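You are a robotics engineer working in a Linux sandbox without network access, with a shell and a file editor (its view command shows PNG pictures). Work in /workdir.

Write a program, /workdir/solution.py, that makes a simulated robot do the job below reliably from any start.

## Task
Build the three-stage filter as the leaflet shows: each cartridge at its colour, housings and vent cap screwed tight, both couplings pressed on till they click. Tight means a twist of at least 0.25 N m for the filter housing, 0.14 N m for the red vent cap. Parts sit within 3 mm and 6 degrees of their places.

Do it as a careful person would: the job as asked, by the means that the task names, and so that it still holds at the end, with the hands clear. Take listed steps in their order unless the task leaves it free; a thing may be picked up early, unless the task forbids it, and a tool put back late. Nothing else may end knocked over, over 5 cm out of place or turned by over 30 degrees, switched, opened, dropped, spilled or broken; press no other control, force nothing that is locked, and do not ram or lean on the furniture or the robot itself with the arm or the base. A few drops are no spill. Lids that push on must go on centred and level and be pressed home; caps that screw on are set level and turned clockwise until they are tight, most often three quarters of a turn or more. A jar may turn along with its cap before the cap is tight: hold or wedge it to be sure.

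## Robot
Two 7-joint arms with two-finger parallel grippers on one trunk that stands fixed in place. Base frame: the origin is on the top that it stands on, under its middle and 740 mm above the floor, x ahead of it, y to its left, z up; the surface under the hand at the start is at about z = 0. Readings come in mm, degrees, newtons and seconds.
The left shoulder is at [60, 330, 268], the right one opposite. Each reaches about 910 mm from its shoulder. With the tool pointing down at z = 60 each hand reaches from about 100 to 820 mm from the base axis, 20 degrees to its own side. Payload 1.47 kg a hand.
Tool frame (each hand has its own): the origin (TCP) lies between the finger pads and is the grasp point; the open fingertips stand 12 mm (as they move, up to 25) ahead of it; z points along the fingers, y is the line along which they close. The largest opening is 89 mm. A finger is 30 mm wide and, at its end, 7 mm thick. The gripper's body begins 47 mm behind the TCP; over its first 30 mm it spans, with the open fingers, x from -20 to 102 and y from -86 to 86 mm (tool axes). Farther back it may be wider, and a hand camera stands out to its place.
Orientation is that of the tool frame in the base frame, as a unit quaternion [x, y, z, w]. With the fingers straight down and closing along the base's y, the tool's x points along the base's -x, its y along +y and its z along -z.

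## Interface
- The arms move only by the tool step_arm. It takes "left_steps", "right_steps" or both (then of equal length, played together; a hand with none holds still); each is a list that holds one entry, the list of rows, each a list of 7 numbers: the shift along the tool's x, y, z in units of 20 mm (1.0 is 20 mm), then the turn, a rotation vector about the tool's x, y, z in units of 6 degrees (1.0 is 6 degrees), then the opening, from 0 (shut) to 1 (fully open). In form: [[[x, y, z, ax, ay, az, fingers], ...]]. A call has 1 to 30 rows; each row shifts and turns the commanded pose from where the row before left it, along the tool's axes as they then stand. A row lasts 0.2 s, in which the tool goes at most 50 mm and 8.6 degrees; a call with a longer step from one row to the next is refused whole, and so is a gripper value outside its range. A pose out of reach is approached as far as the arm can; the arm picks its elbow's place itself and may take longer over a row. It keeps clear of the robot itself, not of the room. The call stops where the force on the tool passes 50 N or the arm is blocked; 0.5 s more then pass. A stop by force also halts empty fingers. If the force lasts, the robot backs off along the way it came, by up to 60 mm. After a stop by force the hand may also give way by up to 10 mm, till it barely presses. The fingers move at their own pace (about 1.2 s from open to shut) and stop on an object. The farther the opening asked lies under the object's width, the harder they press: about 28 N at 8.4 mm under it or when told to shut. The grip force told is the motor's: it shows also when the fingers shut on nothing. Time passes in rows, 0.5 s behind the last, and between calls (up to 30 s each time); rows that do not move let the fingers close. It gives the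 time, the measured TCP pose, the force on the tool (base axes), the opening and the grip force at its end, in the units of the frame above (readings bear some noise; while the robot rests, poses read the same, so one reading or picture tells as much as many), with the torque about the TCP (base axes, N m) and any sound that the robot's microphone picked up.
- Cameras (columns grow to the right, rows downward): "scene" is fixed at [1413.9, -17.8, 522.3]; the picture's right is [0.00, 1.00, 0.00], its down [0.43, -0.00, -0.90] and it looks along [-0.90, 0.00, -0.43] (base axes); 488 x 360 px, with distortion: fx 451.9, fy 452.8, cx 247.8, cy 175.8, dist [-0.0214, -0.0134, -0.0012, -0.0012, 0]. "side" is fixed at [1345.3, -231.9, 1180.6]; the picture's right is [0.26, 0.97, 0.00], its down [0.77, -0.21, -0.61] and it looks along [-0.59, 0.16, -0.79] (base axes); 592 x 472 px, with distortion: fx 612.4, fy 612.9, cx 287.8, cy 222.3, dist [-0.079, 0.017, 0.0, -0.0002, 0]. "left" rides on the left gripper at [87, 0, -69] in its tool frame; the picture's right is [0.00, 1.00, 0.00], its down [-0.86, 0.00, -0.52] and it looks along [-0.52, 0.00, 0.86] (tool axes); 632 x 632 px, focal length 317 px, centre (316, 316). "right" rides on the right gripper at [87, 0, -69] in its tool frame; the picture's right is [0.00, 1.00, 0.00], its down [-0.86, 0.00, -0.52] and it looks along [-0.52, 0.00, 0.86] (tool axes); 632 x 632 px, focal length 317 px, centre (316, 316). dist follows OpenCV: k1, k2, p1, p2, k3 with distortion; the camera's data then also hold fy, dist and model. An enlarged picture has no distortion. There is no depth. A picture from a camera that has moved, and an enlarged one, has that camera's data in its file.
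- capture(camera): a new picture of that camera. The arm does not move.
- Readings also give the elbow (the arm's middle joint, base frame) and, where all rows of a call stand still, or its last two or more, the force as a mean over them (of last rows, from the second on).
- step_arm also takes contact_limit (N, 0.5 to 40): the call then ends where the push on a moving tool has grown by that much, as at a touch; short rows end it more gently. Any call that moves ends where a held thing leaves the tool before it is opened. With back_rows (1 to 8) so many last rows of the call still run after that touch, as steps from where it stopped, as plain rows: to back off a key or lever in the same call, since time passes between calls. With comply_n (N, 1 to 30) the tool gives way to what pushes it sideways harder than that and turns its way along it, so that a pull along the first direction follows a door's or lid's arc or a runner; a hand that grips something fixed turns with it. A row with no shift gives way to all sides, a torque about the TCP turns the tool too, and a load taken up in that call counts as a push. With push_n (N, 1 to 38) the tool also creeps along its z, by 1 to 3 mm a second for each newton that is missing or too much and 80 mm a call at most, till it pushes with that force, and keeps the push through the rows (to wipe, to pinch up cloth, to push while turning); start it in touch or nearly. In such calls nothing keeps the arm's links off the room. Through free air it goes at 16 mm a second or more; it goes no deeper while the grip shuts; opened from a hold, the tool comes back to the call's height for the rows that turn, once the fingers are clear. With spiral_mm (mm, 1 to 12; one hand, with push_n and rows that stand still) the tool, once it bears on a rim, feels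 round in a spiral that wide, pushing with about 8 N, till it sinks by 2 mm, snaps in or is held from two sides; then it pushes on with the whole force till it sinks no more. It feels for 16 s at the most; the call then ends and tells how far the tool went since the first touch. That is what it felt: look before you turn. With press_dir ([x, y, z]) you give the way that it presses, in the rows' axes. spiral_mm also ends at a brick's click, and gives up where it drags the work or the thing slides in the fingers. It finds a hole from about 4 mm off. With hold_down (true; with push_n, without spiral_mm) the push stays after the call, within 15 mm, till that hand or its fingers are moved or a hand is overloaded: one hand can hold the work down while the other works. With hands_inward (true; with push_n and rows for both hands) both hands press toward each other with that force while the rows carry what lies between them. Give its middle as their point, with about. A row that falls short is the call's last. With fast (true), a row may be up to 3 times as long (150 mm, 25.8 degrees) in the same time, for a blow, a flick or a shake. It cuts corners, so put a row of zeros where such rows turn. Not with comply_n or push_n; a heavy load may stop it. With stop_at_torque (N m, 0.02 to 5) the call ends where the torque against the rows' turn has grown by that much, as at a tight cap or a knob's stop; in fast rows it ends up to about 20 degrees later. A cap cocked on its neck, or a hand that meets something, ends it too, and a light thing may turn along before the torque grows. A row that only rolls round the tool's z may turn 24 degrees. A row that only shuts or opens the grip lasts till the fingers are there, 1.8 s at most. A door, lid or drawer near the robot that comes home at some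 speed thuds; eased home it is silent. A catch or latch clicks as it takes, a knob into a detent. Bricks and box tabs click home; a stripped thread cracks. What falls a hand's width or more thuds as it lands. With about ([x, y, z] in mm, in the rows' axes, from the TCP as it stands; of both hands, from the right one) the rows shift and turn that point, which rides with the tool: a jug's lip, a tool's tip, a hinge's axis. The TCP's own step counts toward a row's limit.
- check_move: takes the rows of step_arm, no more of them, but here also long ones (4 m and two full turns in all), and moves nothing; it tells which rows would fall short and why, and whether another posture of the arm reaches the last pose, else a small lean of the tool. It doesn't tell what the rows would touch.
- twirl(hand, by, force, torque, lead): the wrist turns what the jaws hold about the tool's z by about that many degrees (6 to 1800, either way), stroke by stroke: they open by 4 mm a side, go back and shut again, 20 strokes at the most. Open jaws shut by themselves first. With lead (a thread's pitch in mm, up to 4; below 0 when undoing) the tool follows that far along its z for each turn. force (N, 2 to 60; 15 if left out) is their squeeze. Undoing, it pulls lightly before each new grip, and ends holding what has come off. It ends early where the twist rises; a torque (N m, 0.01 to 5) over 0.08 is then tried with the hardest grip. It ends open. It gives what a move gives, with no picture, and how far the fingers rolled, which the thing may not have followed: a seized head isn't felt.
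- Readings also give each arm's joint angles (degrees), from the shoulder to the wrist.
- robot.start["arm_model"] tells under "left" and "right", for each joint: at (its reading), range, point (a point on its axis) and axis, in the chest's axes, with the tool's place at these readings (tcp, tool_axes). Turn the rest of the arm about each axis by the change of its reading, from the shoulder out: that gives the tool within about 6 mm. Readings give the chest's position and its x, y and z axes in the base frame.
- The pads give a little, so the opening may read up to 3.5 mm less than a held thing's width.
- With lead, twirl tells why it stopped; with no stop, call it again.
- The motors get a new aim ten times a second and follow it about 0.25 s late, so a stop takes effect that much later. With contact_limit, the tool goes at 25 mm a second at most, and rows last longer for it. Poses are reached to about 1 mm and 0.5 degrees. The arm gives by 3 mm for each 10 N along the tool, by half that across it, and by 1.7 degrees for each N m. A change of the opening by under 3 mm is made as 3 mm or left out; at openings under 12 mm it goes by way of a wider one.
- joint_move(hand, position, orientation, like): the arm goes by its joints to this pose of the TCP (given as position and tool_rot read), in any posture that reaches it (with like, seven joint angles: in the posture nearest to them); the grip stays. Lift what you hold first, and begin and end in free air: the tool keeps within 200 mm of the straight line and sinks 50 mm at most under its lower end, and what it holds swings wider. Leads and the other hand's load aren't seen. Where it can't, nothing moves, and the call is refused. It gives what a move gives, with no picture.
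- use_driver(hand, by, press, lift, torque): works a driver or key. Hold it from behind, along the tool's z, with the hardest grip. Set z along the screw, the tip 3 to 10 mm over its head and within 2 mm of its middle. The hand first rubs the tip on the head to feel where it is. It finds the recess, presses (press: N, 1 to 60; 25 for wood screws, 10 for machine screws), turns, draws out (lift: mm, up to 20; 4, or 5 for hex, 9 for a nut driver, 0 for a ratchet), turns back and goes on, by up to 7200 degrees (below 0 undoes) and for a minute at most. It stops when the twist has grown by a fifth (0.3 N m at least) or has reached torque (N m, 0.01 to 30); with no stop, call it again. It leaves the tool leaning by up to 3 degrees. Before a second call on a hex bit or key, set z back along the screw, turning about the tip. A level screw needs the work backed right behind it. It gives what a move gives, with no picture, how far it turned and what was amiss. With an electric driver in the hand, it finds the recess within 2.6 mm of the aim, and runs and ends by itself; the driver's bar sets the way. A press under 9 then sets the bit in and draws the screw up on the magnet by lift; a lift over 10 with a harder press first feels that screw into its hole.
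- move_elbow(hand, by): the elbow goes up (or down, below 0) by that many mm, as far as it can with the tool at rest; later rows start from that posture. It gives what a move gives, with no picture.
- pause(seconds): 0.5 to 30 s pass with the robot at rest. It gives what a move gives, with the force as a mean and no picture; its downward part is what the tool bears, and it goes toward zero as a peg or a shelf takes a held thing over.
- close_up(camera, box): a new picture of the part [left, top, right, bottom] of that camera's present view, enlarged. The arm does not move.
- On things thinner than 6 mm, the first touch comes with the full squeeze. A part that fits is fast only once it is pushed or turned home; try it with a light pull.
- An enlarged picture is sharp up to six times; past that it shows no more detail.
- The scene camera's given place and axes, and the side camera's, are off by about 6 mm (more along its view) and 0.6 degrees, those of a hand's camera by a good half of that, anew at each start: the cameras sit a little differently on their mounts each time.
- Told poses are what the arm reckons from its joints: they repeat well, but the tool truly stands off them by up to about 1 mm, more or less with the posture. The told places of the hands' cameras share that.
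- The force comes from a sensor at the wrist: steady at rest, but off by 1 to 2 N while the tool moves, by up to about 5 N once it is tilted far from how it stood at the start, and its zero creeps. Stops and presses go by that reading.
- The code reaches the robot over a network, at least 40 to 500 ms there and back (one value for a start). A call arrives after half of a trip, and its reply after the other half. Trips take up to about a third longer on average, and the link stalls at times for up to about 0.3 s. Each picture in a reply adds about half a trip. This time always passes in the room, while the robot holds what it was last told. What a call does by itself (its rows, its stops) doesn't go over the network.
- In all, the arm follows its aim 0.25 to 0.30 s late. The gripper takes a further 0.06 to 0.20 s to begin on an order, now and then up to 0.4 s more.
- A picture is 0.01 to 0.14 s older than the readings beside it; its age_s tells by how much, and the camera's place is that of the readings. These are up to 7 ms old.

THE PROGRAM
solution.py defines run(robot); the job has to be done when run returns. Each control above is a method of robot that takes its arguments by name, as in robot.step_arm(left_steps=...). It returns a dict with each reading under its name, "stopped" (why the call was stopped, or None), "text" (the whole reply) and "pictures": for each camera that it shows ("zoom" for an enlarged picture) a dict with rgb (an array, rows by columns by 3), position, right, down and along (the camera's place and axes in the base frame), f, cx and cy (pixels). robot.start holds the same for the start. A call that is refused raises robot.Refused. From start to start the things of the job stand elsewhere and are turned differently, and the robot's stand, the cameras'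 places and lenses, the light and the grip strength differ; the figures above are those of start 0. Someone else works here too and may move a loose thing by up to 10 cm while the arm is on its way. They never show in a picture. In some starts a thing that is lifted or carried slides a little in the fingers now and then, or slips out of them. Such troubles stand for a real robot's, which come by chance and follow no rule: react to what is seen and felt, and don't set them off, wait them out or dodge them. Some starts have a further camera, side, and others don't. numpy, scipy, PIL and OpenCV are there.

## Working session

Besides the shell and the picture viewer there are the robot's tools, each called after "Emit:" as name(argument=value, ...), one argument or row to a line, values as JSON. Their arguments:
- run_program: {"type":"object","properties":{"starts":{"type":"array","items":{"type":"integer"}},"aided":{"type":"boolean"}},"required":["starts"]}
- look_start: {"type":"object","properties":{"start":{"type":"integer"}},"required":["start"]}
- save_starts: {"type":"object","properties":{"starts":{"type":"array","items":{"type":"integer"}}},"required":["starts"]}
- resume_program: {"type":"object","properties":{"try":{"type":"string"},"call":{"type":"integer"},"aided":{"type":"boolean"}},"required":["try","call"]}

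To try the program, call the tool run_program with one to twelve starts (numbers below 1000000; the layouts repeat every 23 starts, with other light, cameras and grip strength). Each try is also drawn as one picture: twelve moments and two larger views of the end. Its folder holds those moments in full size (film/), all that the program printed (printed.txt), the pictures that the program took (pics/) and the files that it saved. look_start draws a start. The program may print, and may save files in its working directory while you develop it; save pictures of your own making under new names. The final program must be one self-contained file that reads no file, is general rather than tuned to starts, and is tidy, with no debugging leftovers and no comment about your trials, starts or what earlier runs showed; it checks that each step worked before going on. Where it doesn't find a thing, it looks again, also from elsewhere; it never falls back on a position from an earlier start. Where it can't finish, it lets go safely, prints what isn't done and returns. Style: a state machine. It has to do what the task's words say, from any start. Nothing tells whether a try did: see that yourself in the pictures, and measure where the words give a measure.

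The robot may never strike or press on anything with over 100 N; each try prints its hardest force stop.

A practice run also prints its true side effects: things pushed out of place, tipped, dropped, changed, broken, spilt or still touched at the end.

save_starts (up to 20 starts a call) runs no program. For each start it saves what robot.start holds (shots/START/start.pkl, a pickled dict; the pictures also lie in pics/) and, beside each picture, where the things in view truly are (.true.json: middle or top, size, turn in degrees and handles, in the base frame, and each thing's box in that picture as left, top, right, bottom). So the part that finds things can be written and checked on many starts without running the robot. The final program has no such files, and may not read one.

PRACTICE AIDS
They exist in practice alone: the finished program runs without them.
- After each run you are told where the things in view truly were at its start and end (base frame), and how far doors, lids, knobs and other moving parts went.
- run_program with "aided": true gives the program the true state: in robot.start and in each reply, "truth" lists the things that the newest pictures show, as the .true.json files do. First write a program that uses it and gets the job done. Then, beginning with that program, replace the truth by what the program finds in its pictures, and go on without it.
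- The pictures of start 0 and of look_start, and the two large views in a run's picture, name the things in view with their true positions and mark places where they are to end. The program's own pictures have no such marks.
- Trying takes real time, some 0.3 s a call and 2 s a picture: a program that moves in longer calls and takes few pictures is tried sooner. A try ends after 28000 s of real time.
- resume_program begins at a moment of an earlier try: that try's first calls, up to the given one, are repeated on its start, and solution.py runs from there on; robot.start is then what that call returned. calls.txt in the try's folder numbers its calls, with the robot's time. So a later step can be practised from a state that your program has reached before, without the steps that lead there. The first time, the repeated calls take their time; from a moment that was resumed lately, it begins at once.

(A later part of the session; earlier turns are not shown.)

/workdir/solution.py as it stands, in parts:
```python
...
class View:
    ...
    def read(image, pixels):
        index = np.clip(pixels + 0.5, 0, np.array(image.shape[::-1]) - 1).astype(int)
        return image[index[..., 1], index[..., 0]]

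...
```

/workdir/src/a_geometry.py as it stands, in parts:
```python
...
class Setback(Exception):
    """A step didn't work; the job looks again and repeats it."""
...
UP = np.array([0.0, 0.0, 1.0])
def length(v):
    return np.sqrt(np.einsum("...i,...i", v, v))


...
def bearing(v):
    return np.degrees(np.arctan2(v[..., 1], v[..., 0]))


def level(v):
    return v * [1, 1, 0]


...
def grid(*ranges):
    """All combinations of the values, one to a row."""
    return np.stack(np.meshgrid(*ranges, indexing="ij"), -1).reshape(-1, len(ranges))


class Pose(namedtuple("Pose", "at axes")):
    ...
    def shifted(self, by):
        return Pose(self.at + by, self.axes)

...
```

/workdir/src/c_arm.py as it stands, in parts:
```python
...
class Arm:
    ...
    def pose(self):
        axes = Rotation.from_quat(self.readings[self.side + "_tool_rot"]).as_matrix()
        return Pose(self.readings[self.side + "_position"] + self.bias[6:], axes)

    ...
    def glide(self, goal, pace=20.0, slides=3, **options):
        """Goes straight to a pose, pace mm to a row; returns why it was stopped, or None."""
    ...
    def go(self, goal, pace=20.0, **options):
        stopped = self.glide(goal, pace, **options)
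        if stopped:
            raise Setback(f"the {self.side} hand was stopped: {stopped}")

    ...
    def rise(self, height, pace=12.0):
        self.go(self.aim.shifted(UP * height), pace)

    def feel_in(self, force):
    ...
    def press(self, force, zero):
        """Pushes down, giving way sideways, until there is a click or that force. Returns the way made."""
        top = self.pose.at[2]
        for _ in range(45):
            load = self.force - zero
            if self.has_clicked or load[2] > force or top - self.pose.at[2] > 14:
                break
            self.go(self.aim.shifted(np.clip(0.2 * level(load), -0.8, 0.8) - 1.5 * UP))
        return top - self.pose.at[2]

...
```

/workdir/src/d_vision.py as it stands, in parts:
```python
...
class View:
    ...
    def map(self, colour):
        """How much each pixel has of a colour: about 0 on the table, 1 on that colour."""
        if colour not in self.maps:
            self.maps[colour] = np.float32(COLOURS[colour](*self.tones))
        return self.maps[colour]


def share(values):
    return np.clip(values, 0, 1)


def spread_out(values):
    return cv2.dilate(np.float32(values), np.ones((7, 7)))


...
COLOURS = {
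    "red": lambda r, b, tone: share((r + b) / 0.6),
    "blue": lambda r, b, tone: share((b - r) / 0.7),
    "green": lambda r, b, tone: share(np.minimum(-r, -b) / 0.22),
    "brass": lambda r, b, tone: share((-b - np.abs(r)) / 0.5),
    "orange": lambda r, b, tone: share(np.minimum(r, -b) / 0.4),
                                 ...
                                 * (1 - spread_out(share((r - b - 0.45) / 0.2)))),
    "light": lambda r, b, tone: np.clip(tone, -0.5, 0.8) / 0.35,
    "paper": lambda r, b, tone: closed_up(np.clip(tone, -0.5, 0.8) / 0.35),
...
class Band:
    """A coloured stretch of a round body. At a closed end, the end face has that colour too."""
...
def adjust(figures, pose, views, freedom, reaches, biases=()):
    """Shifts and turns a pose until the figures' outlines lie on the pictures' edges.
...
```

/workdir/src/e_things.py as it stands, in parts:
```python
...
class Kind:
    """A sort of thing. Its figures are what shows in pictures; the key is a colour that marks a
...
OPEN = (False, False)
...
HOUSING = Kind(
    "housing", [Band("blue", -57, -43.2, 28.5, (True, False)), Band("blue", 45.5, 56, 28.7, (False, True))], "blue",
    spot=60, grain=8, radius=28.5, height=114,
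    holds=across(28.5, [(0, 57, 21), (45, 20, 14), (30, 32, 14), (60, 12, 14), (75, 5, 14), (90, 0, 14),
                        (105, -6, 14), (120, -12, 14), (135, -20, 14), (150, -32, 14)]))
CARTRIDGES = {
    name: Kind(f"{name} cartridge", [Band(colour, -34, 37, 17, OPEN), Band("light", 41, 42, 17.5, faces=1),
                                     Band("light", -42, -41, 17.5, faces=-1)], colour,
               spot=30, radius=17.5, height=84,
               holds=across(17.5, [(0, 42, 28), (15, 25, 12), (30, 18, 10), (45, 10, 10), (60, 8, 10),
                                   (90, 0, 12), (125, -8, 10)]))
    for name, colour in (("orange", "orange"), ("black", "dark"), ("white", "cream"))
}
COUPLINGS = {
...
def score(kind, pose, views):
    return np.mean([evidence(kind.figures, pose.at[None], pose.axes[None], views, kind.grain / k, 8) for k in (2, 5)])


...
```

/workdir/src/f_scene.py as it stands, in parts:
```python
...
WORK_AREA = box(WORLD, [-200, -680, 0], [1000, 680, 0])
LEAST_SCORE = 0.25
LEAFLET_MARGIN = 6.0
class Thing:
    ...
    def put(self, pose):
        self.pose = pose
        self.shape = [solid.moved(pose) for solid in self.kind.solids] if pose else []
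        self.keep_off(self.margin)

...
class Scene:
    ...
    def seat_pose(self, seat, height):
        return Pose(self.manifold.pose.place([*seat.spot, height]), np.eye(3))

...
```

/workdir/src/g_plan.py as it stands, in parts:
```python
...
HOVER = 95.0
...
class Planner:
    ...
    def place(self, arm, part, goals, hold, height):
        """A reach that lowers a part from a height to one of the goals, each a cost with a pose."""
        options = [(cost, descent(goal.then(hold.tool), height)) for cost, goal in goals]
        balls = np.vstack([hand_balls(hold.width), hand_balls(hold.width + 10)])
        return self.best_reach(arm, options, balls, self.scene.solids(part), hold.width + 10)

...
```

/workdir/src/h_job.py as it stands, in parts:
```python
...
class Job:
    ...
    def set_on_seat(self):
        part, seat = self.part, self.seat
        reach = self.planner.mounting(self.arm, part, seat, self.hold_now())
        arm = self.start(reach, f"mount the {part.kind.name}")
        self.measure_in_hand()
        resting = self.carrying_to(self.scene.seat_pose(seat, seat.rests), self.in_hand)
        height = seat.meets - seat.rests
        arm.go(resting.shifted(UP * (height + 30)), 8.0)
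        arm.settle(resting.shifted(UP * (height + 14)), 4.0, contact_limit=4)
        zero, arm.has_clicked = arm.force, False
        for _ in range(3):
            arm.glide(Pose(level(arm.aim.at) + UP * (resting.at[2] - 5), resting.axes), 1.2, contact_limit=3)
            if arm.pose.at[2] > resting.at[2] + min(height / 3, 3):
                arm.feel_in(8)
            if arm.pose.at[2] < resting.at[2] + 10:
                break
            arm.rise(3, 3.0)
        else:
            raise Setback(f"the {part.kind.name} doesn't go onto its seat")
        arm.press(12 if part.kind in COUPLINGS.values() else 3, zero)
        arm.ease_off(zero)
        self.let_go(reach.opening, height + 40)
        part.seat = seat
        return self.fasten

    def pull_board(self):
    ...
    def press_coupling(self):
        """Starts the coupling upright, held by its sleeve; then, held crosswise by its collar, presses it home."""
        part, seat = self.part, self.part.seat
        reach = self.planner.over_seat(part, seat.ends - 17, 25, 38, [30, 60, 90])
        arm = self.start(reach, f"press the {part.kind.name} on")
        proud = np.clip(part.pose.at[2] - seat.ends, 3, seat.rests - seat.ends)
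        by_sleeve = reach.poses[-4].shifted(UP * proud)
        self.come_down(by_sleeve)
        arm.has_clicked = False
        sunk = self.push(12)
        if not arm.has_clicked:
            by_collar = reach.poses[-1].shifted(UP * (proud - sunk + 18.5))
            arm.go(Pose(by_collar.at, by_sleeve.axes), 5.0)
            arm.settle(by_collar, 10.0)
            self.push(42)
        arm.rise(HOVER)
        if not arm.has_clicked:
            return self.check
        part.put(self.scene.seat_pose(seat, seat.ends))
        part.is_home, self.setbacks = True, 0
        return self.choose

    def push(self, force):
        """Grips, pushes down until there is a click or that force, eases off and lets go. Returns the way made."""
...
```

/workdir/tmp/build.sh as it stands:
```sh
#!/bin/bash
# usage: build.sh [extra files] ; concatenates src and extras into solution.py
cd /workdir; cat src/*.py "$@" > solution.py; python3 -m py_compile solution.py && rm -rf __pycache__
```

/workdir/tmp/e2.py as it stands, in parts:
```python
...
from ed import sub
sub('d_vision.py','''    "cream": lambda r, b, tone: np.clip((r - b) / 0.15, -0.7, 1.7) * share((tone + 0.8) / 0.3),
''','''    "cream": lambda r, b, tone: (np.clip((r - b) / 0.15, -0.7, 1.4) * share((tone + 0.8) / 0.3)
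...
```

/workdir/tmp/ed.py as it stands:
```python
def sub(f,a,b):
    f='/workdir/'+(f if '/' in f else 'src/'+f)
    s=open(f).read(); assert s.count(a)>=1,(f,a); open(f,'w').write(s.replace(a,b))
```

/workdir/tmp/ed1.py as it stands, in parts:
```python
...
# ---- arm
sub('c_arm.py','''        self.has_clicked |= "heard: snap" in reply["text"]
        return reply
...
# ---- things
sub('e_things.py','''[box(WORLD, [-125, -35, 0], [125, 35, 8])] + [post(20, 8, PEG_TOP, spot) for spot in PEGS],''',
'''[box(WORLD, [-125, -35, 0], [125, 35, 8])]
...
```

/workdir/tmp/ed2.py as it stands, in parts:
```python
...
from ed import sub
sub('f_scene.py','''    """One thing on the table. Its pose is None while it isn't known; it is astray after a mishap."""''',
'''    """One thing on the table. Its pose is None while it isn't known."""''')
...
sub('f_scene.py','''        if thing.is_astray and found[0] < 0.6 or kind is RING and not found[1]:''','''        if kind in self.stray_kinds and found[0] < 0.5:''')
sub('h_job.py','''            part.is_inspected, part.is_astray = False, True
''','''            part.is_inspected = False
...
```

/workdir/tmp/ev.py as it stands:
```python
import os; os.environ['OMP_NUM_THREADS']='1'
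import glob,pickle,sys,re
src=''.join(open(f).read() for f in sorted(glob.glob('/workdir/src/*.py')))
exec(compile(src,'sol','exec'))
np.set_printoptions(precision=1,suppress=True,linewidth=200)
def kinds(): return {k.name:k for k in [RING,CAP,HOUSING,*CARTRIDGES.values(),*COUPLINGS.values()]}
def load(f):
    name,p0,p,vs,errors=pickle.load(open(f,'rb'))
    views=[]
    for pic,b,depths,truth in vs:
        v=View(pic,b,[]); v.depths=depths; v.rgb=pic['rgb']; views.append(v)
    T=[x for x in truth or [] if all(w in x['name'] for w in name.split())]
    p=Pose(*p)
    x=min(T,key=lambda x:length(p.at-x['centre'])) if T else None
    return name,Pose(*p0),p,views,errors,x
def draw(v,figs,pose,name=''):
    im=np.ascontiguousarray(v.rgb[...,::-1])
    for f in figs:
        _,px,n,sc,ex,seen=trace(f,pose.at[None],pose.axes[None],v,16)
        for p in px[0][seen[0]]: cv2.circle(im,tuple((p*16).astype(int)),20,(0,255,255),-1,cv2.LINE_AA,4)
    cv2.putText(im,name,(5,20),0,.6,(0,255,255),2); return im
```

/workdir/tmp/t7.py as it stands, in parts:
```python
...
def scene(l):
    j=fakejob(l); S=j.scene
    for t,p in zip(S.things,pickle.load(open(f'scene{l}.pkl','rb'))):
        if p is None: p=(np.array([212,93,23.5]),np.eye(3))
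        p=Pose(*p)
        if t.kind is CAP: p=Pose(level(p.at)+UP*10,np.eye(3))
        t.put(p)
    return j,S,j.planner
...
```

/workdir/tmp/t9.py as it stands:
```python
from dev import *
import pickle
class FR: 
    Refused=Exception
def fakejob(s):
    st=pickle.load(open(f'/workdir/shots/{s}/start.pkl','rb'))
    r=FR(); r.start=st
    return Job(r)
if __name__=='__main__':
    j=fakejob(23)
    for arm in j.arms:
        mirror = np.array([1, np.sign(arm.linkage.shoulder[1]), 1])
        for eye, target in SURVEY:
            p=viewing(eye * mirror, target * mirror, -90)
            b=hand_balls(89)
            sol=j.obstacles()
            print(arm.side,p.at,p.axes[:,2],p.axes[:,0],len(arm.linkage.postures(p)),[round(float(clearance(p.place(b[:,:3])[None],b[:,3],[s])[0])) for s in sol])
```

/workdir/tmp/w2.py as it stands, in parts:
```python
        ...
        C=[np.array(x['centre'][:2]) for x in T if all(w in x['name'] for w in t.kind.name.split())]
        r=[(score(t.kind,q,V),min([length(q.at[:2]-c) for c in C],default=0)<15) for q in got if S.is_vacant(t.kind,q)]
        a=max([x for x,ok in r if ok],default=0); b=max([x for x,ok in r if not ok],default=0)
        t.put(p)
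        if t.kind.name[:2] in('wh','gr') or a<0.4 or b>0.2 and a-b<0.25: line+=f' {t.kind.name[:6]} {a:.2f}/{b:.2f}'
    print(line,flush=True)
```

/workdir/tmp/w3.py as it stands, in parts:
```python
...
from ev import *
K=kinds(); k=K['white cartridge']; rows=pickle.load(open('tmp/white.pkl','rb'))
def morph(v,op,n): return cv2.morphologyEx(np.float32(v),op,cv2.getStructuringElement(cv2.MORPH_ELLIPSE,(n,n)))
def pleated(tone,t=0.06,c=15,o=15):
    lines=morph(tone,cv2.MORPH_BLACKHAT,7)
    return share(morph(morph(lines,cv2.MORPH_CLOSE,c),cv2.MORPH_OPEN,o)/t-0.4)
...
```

View /workdir/tmp/m.png

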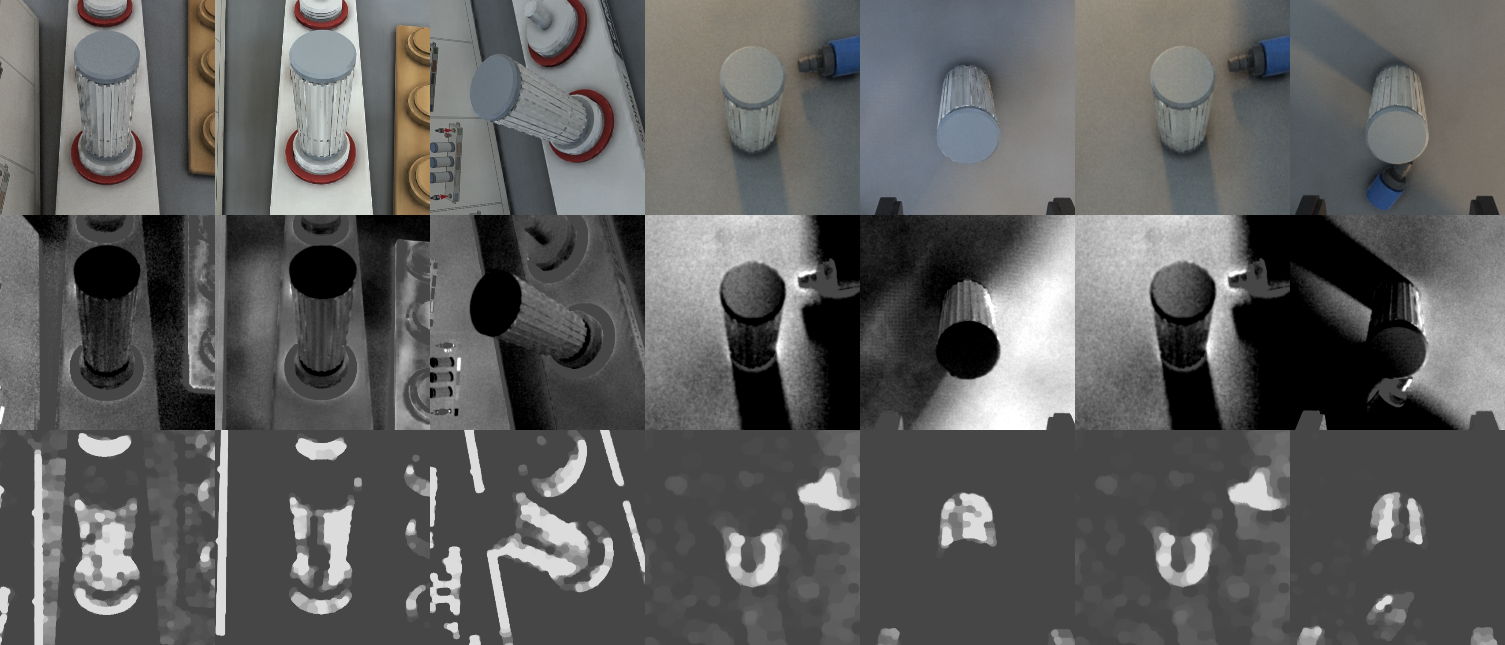

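```bash
cd /workdir && cat > tmp/w4.py <<'E'
from w3 import *
COLOURS['pleats']=lambda r,b,tone: pleated(tone)*(np.hypot(r,b)<0.3)
COLOURS['cool']=lambda r,b,tone: np.clip((b-r)/0.13,-3,3)*(1-spread_out(share((np.hypot(r,b)-0.3)/0.1)))
base=list(k.figures)
cool=[Band('cool',39,42,17.5,faces=1),Band('cool',-42,-39,17.5,faces=-1)]
pl=[Band('pleats',-34,37,17,OPEN)]
VAR={'base':base,'+cool':base+cool,'+cool+pl':base+cool+pl,'cool+light+pl':base[1:]+cool+pl,'cool+pl':cool+pl}
if __name__=='__main__':
  D=[load(f) for s,f in rows]
  for n,figs in VAR.items():
    k.figures=figs; S=[];E=[]
    for name,p0,p,views,errors,x in D:
        q=adjust(k.figures,p0.shifted(np.array([1.5,-1.5,0])),views,errors,(8,4,2,1.2)); S.append(score(k,q,views))
        if x: E.append(length((q.at-x['centre'])[:2]))
    print(n,np.round(S[:10],2).tolist(),np.round(np.percentile(S,[0,10,50]),2).tolist(),np.round(np.percentile(E,[50,90,100]),2).tolist())
E
PYTHONPATH=tmp OMP_NUM_THREADS=1 python3 tmp/w4.py
```

```text
Traceback (most recent call last):
  File "/workdir/tmp/w4.py", line 1, in <module>
    from w3 import *
  File "/workdir/tmp/w3.py", line 2, in <module>
    from ev import *
  File "/workdir/tmp/ev.py", line 4, in <module>
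    exec(compile(src,'sol','exec'))
    ~~~~^^^^^^^^^^^^^^^^^^^^^^^^^^^
  File "sol", line 10, in <module>
    for pic,b,depths,truth in vs:
    ^^^^^^
ModuleNotFoundError: No module named 'cv2'
```

```bash
cd /workdir/tmp && sed -i "s#pickle.load(open('tmp/white.pkl'#pickle.load(open('/workdir/tmp/white.pkl'#" w3.py && cd .. && OMP_NUM_THREADS=1 python3 tmp/w4.py
```

```text
base [0.15, 0.15, 0.23, 0.27, 0.26, 0.26, 0.27, 0.31, 0.33, 0.35] [0.15, 0.33, 0.49] [0.9, 1.6, 2.61]
+cool [0.29, 0.3, 0.37, 0.34, 0.41, 0.34, 0.3, 0.37, 0.44, 0.4] [0.29, 0.36, 0.46] [0.7, 1.5, 2.56]
+cool+pl [0.3, 0.36, 0.43, 0.3, 0.39, 0.29, 0.29, 0.31, 0.43, 0.38] [0.27, 0.31, 0.4] [0.69, 1.46, 2.62]
cool+light+pl [0.4, 0.46, 0.49, 0.34, 0.4, 0.32, 0.36, 0.32, 0.44, 0.45] [0.21, 0.29, 0.34] [0.72, 1.75, 2.59]
cool+pl [0.47, 0.55, 0.6, 0.34, 0.51, 0.34, 0.37, 0.33, 0.52, 0.41] [0.15, 0.26, 0.33] [0.91, 2.27, 2.67]
```

```bash
cd /workdir && cat > tmp/ed3.py <<'E'
import sys; sys.path.insert(0,'/workdir/tmp')
from ed import sub
sub('d_vision.py','''    "light": lambda''','''    "cool": lambda r, b, tone: (np.clip((b - r) / 0.13, -3, 3)
                                * (1 - spread_out(share((np.hypot(r, b) - 0.3) / 0.1)))),
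    "light": lambda''')
sub('e_things.py','''CARTRIDGES = {
    name: Kind(f"{name} cartridge", [Band(colour, -34, 37, 17, OPEN), Band("light", 41, 42, 17.5, faces=1),
                                     Band("light", -42, -41, 17.5, faces=-1)], colour,
''','''END_FACES = [Band("light", 41, 42, 17.5, faces=1), Band("light", -42, -41, 17.5, faces=-1)]
END_CAPS = [Band("cool", 39, 42, 17.5, faces=1), Band("cool", -42, -39, 17.5, faces=-1)]
CARTRIDGES = {
    name: Kind(f"{name} cartridge", [Band(colour, -34, 37, 17, OPEN)] + ends, colour,
''')
sub('e_things.py','''    for name, colour in (("orange", "orange"), ("black", "dark"), ("white", "cream"))
''','''    for name, colour, ends in (("orange", "orange", END_FACES), ("black", "dark", END_FACES),
                               ("white", "cream", END_FACES + END_CAPS))
''')
sub('f_scene.py','LEAST_SCORE = 0.25','LEAST_SCORE = 0.2')
sub('c_arm.py','''        self.go(self.aim.shifted(UP * height), pace)
''','''        """Goes up by a height, or as far as the arm reaches."""
        stopped = self.glide(self.aim.shifted(UP * height), pace)
        if stopped and stopped != "out of reach":
            raise Setback(f"the {self.side} hand was stopped: {stopped}")
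''')
sub('c_arm.py','''            self.go(self.aim.shifted(np.clip(0.2 * level(load), -0.8, 0.8) - 1.5 * UP))
''','''            if self.glide(self.aim.shifted(np.clip(0.2 * level(load), -0.8, 0.8) - 1.5 * UP)):
                break
''')
sub('h_job.py','''        part.seat = seat
        return self.fasten
''','''        part.seat = seat
        return self.check if arm.has_clicked else self.fasten
''')
sub('h_job.py','''            self.push(42)
        arm.rise(HOVER)
        if not arm.has_clicked:
            return self.check
        part.put(self.scene.seat_pose(seat, seat.ends))
        part.is_home, self.setbacks = True, 0
        return self.choose
''','''            self.push(38)
        if arm.has_clicked:
            part.put(self.scene.seat_pose(seat, seat.ends))
            part.is_home, self.setbacks = True, 0
        arm.rise(HOVER)
        return self.choose if part.is_home else self.check
''')
E
python3 tmp/ed3.py && cd tmp && sed -i "s/if t.kind.name\[:2\] in('wh','gr') or a<0.4 or b>0.2 and a-b<0.25:/if t.kind.name[:2] in('wh',) or a<0.3:/; s/<15) for q/<30) for q/" w2.py && export OMP_NUM_THREADS=1 && (timeout 560 python3 w2.py 0 > a.txt 2>&1 & timeout 560 python3 w2.py 1 > b.txt 2>&1; wait; cat a.txt b.txt | tr '\n' ';')
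```

```text
15s white  0.44/0.28;8s white  0.49/0.00;24s white  0.51/0.27;27s white  0.32/0.15;29s white  0.50/0.00;32s white  0.41/0.23;34s white  0.37/0.00;36s white  0.50/0.00;16s white  0.40/0.15 green  0.23/0.17;18s white  0.49/0.21;20s white  0.51/0.21;22s white  0.53/0.17;62c white  0.47/0.28 green  0.29/0.17;58c white  0.39/0.20 green  0.30/0.19;55c white  0.44/0.25;38c white  0.32/0.17 green  0.24/0.17;34c white  0.37/0.28 green  0.30/0.19;30c white  0.43/0.24;28c white  0.52/0.16;25c white  0.45/0.11;24c white  0.50/0.31;2s white  0.46/0.15;23s white  0.52/0.00;26s white  0.52/0.18;28s white  0.52/0.18;30s white  0.44/0.17;33s white  0.46/0.20;35s white  0.45/0.00;14s white  0.43/0.00;17s white  0.45/0.11;19s white  0.49/0.19;21s white  0.24/0.00;63c white  0.34/0.14 green  0.23/0.18;59c white  0.50/0.21;56c white  0.54/0.17;42c white  0.33/0.21;37c white  0.47/0.15;31c white  0.53/0.24;29c white  0.50/0.00;27c white  0.32/0.23;23c white  0.53/0.21;
```

```bash
cd /workdir/tmp && cat > l3.py <<'E'
from t7 import *
import sys
ims=[]
for l in map(int,sys.argv[1:]):
    j,S,P=scene(l)
    im=np.full((560,560,3),255,np.uint8); px=lambda p:(int(280-p[1]/2),int(520-p[0]/2))
    for t in S.things:
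        for s in t.shape:
            h=s.half[[0,0,1]] if s.is_round else s.half
            if s.is_round: pts=np.array([[s.half[0]*np.cos(a),s.half[0]*np.sin(a),z] for a in np.linspace(0,6.3,16) for z in(-s.half[1],s.half[1])])
            else: pts=grid([-1,1],[-1,1],[-1,1])*h
            cv2.polylines(im,[cv2.convexHull(np.int32([px(p) for p in s.pose.place(pts)]))],True,(200,0,0) if t.kind is HOUSING else (0,0,0))
        if t.kind is HOUSING: cv2.circle(im,px(t.pose.place([0,0,50])),5,(200,0,0),-1); print(l,t.pose.at,bearing(t.pose.axes[:,2]).round())
    for y in(-330,330): cv2.circle(im,px([60,y]),30,(0,0,255)); cv2.circle(im,px([60,y]),410,(0,180,255))
    cv2.putText(im,str(l),(10,20),0,.7,(0,0,0)); ims.append(im)
cv2.imwrite('m.png',np.hstack(ims))
E
python3 l3.py 3 11
```

```text
3 [814.7 -43.7  28.5] 60.0
3 [ 855.5 -178.    28.5] -168.0
3 [889.5 122.6  28.5] 79.0
11 [880.5 -26.   28.5] -74.0
11 [756.7 -29.8  28.5] -25.0
11 [ 798.4 -168.8   28.5] 113.0
```

View /workdir/tmp/m.png

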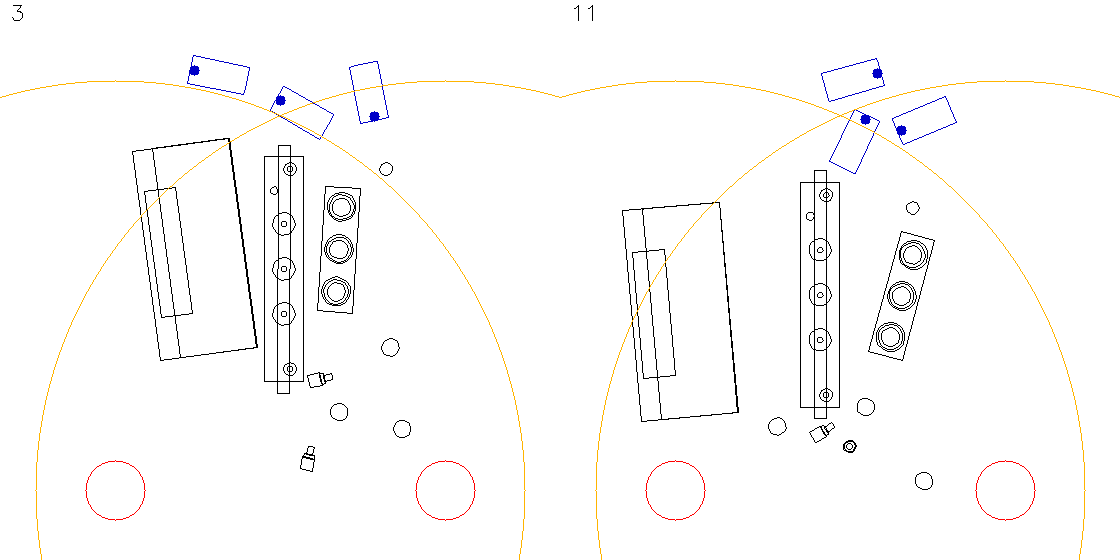

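```bash
cd /workdir && tmp/build.sh tmp/z_debug.py && python3 -c "import ast;ast.parse(open('solution.py').read())"
```

```text
(no output)
```

Emit:
run_program(
  starts=[63,64,66,67,68,48],
  aided=true,
)

```text
start 63: the simulator could not run this start; take another

start 64: the program ran to its end; ended at 2039 s after 817 calls; force stops 0; side effects: none; picture: runs/057_start64/film.png
truly, at the start (base frame, mm): red seal ring middle [366.0, -104.0, 21.0], turned -11.0 degrees; white sediment cartridge middle [67.0, -91.0, 42.0], turned 19.0 degrees; red seal ring middle [450.0, -121.0, 21.0], turned -11.0 degrees; black carbon cartridge middle [272.0, -76.0, 42.0], turned -14.0 degrees; red seal ring middle [533.0, -138.0, 21.0], turned -11.0 degrees; orange ceramic cartridge middle [159.0, -42.0, 42.0], turned -86.0 degrees; filter housing middle [760.0, 151.0, 29.0], turned 165.0 degrees; filter housing middle [768.0, 40.0, 29.0], turned 18.0 degrees; filter housing middle [779.0, -59.0, 29.0], turned -176.0 degrees; blue hose coupling middle [298.0, 172.0, 13.0], turned 38.0 degrees; green hose coupling middle [133.0, 42.0, 13.0], turned 145.0 degrees; red vent cap middle [578.0, -30.0, 10.0], turned -180.0 degrees; seal board middle [450.0, -121.0, 11.0], turned -11.0 degrees; filter leaflet middle [449.0, 326.0, 133.0], turned -3.0 degrees
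truly, at the end (base frame, mm): red seal ring middle [540.0, 40.0, 37.0], turned -54.0 degrees; white sediment cartridge middle [360.0, 40.0, 93.0], turned -166.0 degrees; red seal ring middle [450.0, 40.0, 37.0], turned -103.0 degrees; black carbon cartridge middle [450.0, 40.0, 93.0], turned -16.0 degrees; red seal ring middle [359.0, 40.0, 37.0], turned -19.0 degrees; orange ceramic cartridge middle [540.0, 40.0, 93.0], turned -88.0 degrees; filter housing middle [360.0, 40.0, 96.0], turned -122.0 degrees; filter housing middle [540.0, 40.0, 96.0], turned 96.0 degrees; filter housing middle [450.0, 40.0, 96.0], turned -50.0 degrees; blue hose coupling middle [250.0, 28.0, 63.0], turned -100.0 degrees; green hose coupling middle [650.0, 28.0, 63.0], turned 61.0 degrees; red vent cap middle [607.0, 60.0, 56.0], turned -10.0 degrees

start 66: the program ran to its end; ended at 2155 s after 920 calls; force stops 0; side effects: none; picture: runs/057_start66/film.png
truly, at the start (base frame, mm): red seal ring middle [402.0, -127.0, 21.0], turned 8.0 degrees; white sediment cartridge middle [164.0, -179.0, 42.0], turned 116.0 degrees; red seal ring middle [486.0, -116.0, 21.0], turned 8.0 degrees; black carbon cartridge middle [404.0, -222.0, 42.0], turned 138.0 degrees; red seal ring middle [571.0, -104.0, 21.0], turned 8.0 degrees; orange ceramic cartridge middle [278.0, -19.0, 42.0], turned -20.0 degrees; filter housing middle [825.0, 5.0, 29.0], turned -2.0 degrees; filter housing middle [844.0, -114.0, 29.0], turned 56.0 degrees; filter housing middle [665.0, -45.0, 57.0], turned -6.0 degrees; blue hose coupling middle [256.0, 119.0, 13.0], turned -19.0 degrees; green hose coupling middle [258.0, 232.0, 13.0], turned 8.0 degrees; red vent cap middle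 [637.0, -216.0, 10.0], turned -125.0 degrees; filter leaflet middle [563.0, 256.0, 133.0], turned 1.0 degrees; seal board middle [486.0, -116.0, 11.0], turned 8.0 degrees
truly, at the end (base frame, mm): red seal ring middle [450.0, 39.0, 37.0], turned -36.0 degrees; white sediment cartridge middle [360.0, 41.0, 93.0], turned 83.0 degrees; red seal ring middle [540.0, 40.0, 37.0], turned 20.0 degrees; black carbon cartridge middle [450.0, 40.0, 93.0], turned 136.0 degrees; red seal ring middle [360.0, 40.0, 37.0], turned -40.0 degrees; orange ceramic cartridge middle [540.0, 40.0, 93.0], turned -19.0 degrees; filter housing middle [540.0, 40.0, 96.0], turned 77.0 degrees; filter housing middle [450.0, 40.0, 96.0], turned 51.0 degrees; filter housing middle [360.0, 40.0, 96.0], turned -96.0 degrees; blue hose coupling middle [250.0, 28.0, 63.0], turned -132.0 degrees; green hose coupling middle [650.0, 28.0, 63.0], turned -102.0 degrees; red vent cap middle [607.0, 60.0, 56.0], turned 174.0 degrees

start 67: the program ran to its end; ended at 1805 s after 809 calls; force stops 0; side effects: none; picture: runs/057_start67/film.png
truly, at the start (base frame, mm): red seal ring middle [362.0, -181.0, 21.0], turned 8.0 degrees; white sediment cartridge middle [85.0, -28.0, 42.0], turned -5.0 degrees; red seal ring middle [446.0, -170.0, 21.0], turned 8.0 degrees; black carbon cartridge middle [348.0, -339.0, 42.0], turned 120.0 degrees; red seal ring middle [530.0, -158.0, 21.0], turned 8.0 degrees; orange ceramic cartridge middle [256.0, -81.0, 42.0], turned -98.0 degrees; filter housing middle [808.0, -68.0, 29.0], turned 128.0 degrees; filter housing middle [895.0, -183.0, 29.0], turned -179.0 degrees; filter housing middle [734.0, -230.0, 29.0], turned -170.0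 degrees; blue hose coupling middle [177.0, -6.0, 13.0], turned -107.0 degrees; green hose coupling middle [144.0, 108.0, 13.0], turned 154.0 degrees; red vent cap middle [633.0, -241.0, 10.0], turned -24.0 degrees; filter leaflet middle [463.0, 144.0, 133.0], turned 3.0 degrees; seal board middle [446.0, -170.0, 11.0], turned 8.0 degrees
truly, at the end (base frame, mm): red seal ring middle [590.0, -10.0, 37.0], turned 21.0 degrees; white sediment cartridge middle [410.0, -10.0, 93.0], turned 68.0 degrees; red seal ring middle [500.0, -11.0, 37.0], turned 23.0 degrees; black carbon cartridge middle [500.0, -11.0, 93.0], turned 117.0 degrees; red seal ring middle [410.0, -10.0, 37.0], turned 6.0 degrees; orange ceramic cartridge middle [590.0, -10.0, 93.0], turned -100.0 degrees; filter housing middle [500.0, -10.0, 96.0], turned -54.0 degrees; filter housing middle [590.0, -10.0, 96.0], turned -94.0 degrees; filter housing middle [410.0, -10.0, 96.0], turned -120.0 degrees; blue hose coupling middle [300.0, -22.0, 63.0], turned -150.0 degrees; green hose coupling middle [700.0, -22.0, 63.0], turned -108.0 degrees; red vent cap middle [657.0, 10.0, 56.0], turned -1.0 degrees
fetch_ring: the ring doesn't lean on its peg
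fetch_ring: the ring doesn't lean on its peg
inspect: the right arm finds no free path
inspect: the right arm finds no free path

start 68: the program ran to its end; ended at 2158 s after 912 calls; force stops 0; side effects: none; picture: runs/057_start68/film.png
truly, at the start (base frame, mm): red seal ring middle [429.0, -91.0, 21.0], turned -5.0 degrees; white sediment cartridge middle [93.0, -17.0, 42.0], turned -22.0 degrees; red seal ring middle [513.0, -98.0, 21.0], turned -5.0 degrees; black carbon cartridge middle [290.0, -136.0, 42.0], turned 151.0 degrees; red seal ring middle [598.0, -104.0, 21.0], turned -5.0 degrees; orange ceramic cartridge middle [289.0, -214.0, 42.0], turned -177.0 degrees; filter housing middle [824.0, -17.0, 29.0], turned 44.0 degrees; filter housing middle [851.0, -206.0, 29.0], turned -20.0 degrees; filter housing middle [626.0, -321.0, 29.0], turned 169.0 degrees; blue hose coupling middle [183.0, 135.0, 13.0], turned -88.0 degrees; green hose coupling middle [137.0, 62.0, 13.0], turned -108.0 degrees; red vent cap middle [568.0, -237.0, 10.0], turned -24.0 degrees; seal board middle [513.0, -98.0, 11.0], turned -5.0 degrees; filter leaflet middle [564.0, 237.0, 133.0], turned -14.0 degrees
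truly, at the end (base frame, mm): red seal ring middle [500.0, -10.0, 37.0], turned -34.0 degrees; white sediment cartridge middle [409.0, -10.0, 93.0], turned 127.0 degrees; red seal ring middle [589.0, -10.0, 37.0], turned -19.0 degrees; black carbon cartridge middle [501.0, -10.0, 93.0], turned 149.0 degrees; red seal ring middle [410.0, -10.0, 37.0], turned -93.0 degrees; orange ceramic cartridge middle [590.0, -10.0, 93.0], turned -179.0 degrees; filter housing middle [500.0, -10.0, 96.0], turned -121.0 degrees; filter housing middle [590.0, -10.0, 96.0], turned -131.0 degrees; filter housing middle [410.0, -10.0, 96.0], turned -64.0 degrees; blue hose coupling middle [300.0, -22.0, 63.0], turned -147.0 degrees; green hose coupling middle [700.0, -22.0, 63.0], turned -120.0 degrees; red vent cap middle [657.0, 10.0, 56.0], turned -110.0 degrees
fetch: what the right hand held has slipped out

start 48: the simulator could not run this start; take another
```

```bash
cd /workdir && python3 tmp/dg.py 057 | grep -v -E "joints off|set_on_seat F(9|1[0-5])$"; ls -d runs/057*; for s in 63 48; do ls runs/057_start$s 2>/dev/null | head; tail -3 runs/057_start$s/log.txt 2>/dev/null | cut -c1-200; done
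```

```text
057_start48 t=122 cpu=30 wall=145 veL0 {'survey': 1}  CUT
057_start63 t=112 cpu=29 wall=127  {'survey': 1}  CUT
057_start64 t=2039 cpu=204 wall=2916 veL0 whL0 blL0 orL0 hoL45 hoR45 hoL120* hoL45 blL50 grL110* grL50 {'survey': 1, 'screw_tight': 4, 'press_coupling': 2}  END
     045_set_aside housing err [-2.2  0.2 -0.6]
     058_set_on_seat green c sc 0.11
057_start66 t=2155 cpu=210 wall=2992 veR15 whL0 blL0 orL0 hoR0 hoR120* hoL45 hoL120* hoL45 blR90* blL50 grR90* grL70 {'survey': 1, 'screw_tight': 4, 'press_coupling': 2}  END
     040_set_on_seat housing err [ 0.7  2.1 -0.3]
     060_set_on_seat blue co sc 0.12
     #744 set_on_seat F17
     065_set_on_seat green c sc 0.12
057_start67 t=1805 cpu=195 wall=2701 veR15 whL45 blR0 orL0 hoR45 hoR75 hoR45 blL50 grR50 {'survey': 1, 'screw_tight': 4, 'press_coupling': 2, 'refused': 1}  END
     @137 fetch_ring: the ring doesn't lean on its peg
     @309 inspect: the right arm finds no free path
     031_set_on_seat white c err [ 0.2 -2.7 -0. ]
     #352 set_on_seat F20
057_start68 t=2158 cpu=209 wall=3031 veR15 whL45 blL0 orL0 hoR45 hoR120* hoR150* hoR45 hoR120* hoR30 blL50 grR70 {'survey': 2, 'screw_tight': 4, 'press_coupling': 2, 'refused': 1}  END
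     026_fetch white c sc 0.27
     @484 fetch: what the right hand held has slipped out
     048_set_on_seat housing slide 0.62>0.79 [-0.   1.9 -0.9] 0.0
     054_set_on_seat housing slide 0.39>0.57 [ 2.1  3.6 -3.2] 0.0 err [ 2.3  2.9 -2.1]
     061_set_on_seat green c sc 0.14
runs/057_start48
runs/057_start63
runs/057_start64
runs/057_start66
runs/057_start67
runs/057_start68
calib.pkl
log.txt
pics
printed.txt
solution.py
state_61.pkl
    #69 joint_move left [ 14.   3.  -8. 112.   9. 112.  11.] [337. 258. 264.]
    #70 joint_move left [ -5.   2.  -7. 125.  23.  90. -66.] [379. 297. 185.] OFF [ 6.  -0.  -6.3  0.1  0.3 -0.  -0.2]
    #71 joint_move left [ -23.    1.   -6.  139.   37.   68. -143.] [400. 386. 119.] OFF [ 14.5   0.1 -14.7  -0.    0.5   0.3  -0.4]
calib.pkl
d_001_inspect.jpg
d_002_fetch.jpg
log.txt
m_001_inspect.pkl
m_002_fetch.pkl
pics
printed.txt
solution.py
state_61.pkl
    #79 step_arm left [391.1 278.1  41.9] F [0. 0. 0.] o 40.8  
    #80 step_arm left [391.2 278.1  34.3] F [0.  0.2 0.1] o 40.8  
    #81 step_arm left [391.3 278.1  34.4] F [0.1 0.2 0.1] o 24.0  
```

```bash
cd /workdir && free -m; cat /sys/fs/cgroup/memory.max /sys/fs/cgroup/memory.peak /sys/fs/cgroup/memory.events 2>/dev/null; df -h /workdir | tail -1; du -sh runs; cat runs/057_start48/printed.txt runs/057_start63/printed.txt; ls -la --time-style=full-iso runs/057_start48/log.txt runs/057_start63/log.txt runs/057_start64/calib.pkl runs/056_start63/log.txt runs/056_start62/calib.pkl; ps aux --sort=-rss | head -5 | cut -c1-200
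```

```text
               total        used        free      shared  buff/cache   available
Mem:            3984         341        3657          13         215        3643
Swap:              0           0           0
/dev/vda        252G  7.4G   74G  10% /
5.7G	runs
-rw-r--r-- 1 agent agent 22415012 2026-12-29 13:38:24.006505491 +0000 runs/056_start62/calib.pkl
-rw-r--r-- 1 agent agent     4185 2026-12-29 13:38:41.458506128 +0000 runs/056_start63/log.txt
-rw-r--r-- 1 agent agent     4819 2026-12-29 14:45:43.846653144 +0000 runs/057_start48/log.txt
-rw-r--r-- 1 agent agent     4124 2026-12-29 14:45:54.550653535 +0000 runs/057_start63/log.txt
-rw-r--r-- 1 agent agent 22415012 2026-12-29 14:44:51.642651236 +0000 runs/057_start64/calib.pkl
USER       PID %CPU %MEM    VSZ   RSS TTY      STAT START   TIME COMMAND
root         1  0.5  0.3  66180 14264 ?        S<Ll 05:02   3:18 /process_api --firecracker-init --addr 0.0.0.0:2024 --max-ws-buffer-size 32768 --block-local-connections --log-vsock-port 5002 --contro
agent    24290  0.0  0.1   7112  4236 ?        R    15:40   0:00 ps aux --sort=-rss
agent      434  0.0  0.0   6056  3552 ?        Ss   05:02   0:00 bash /dev/fd/3
```

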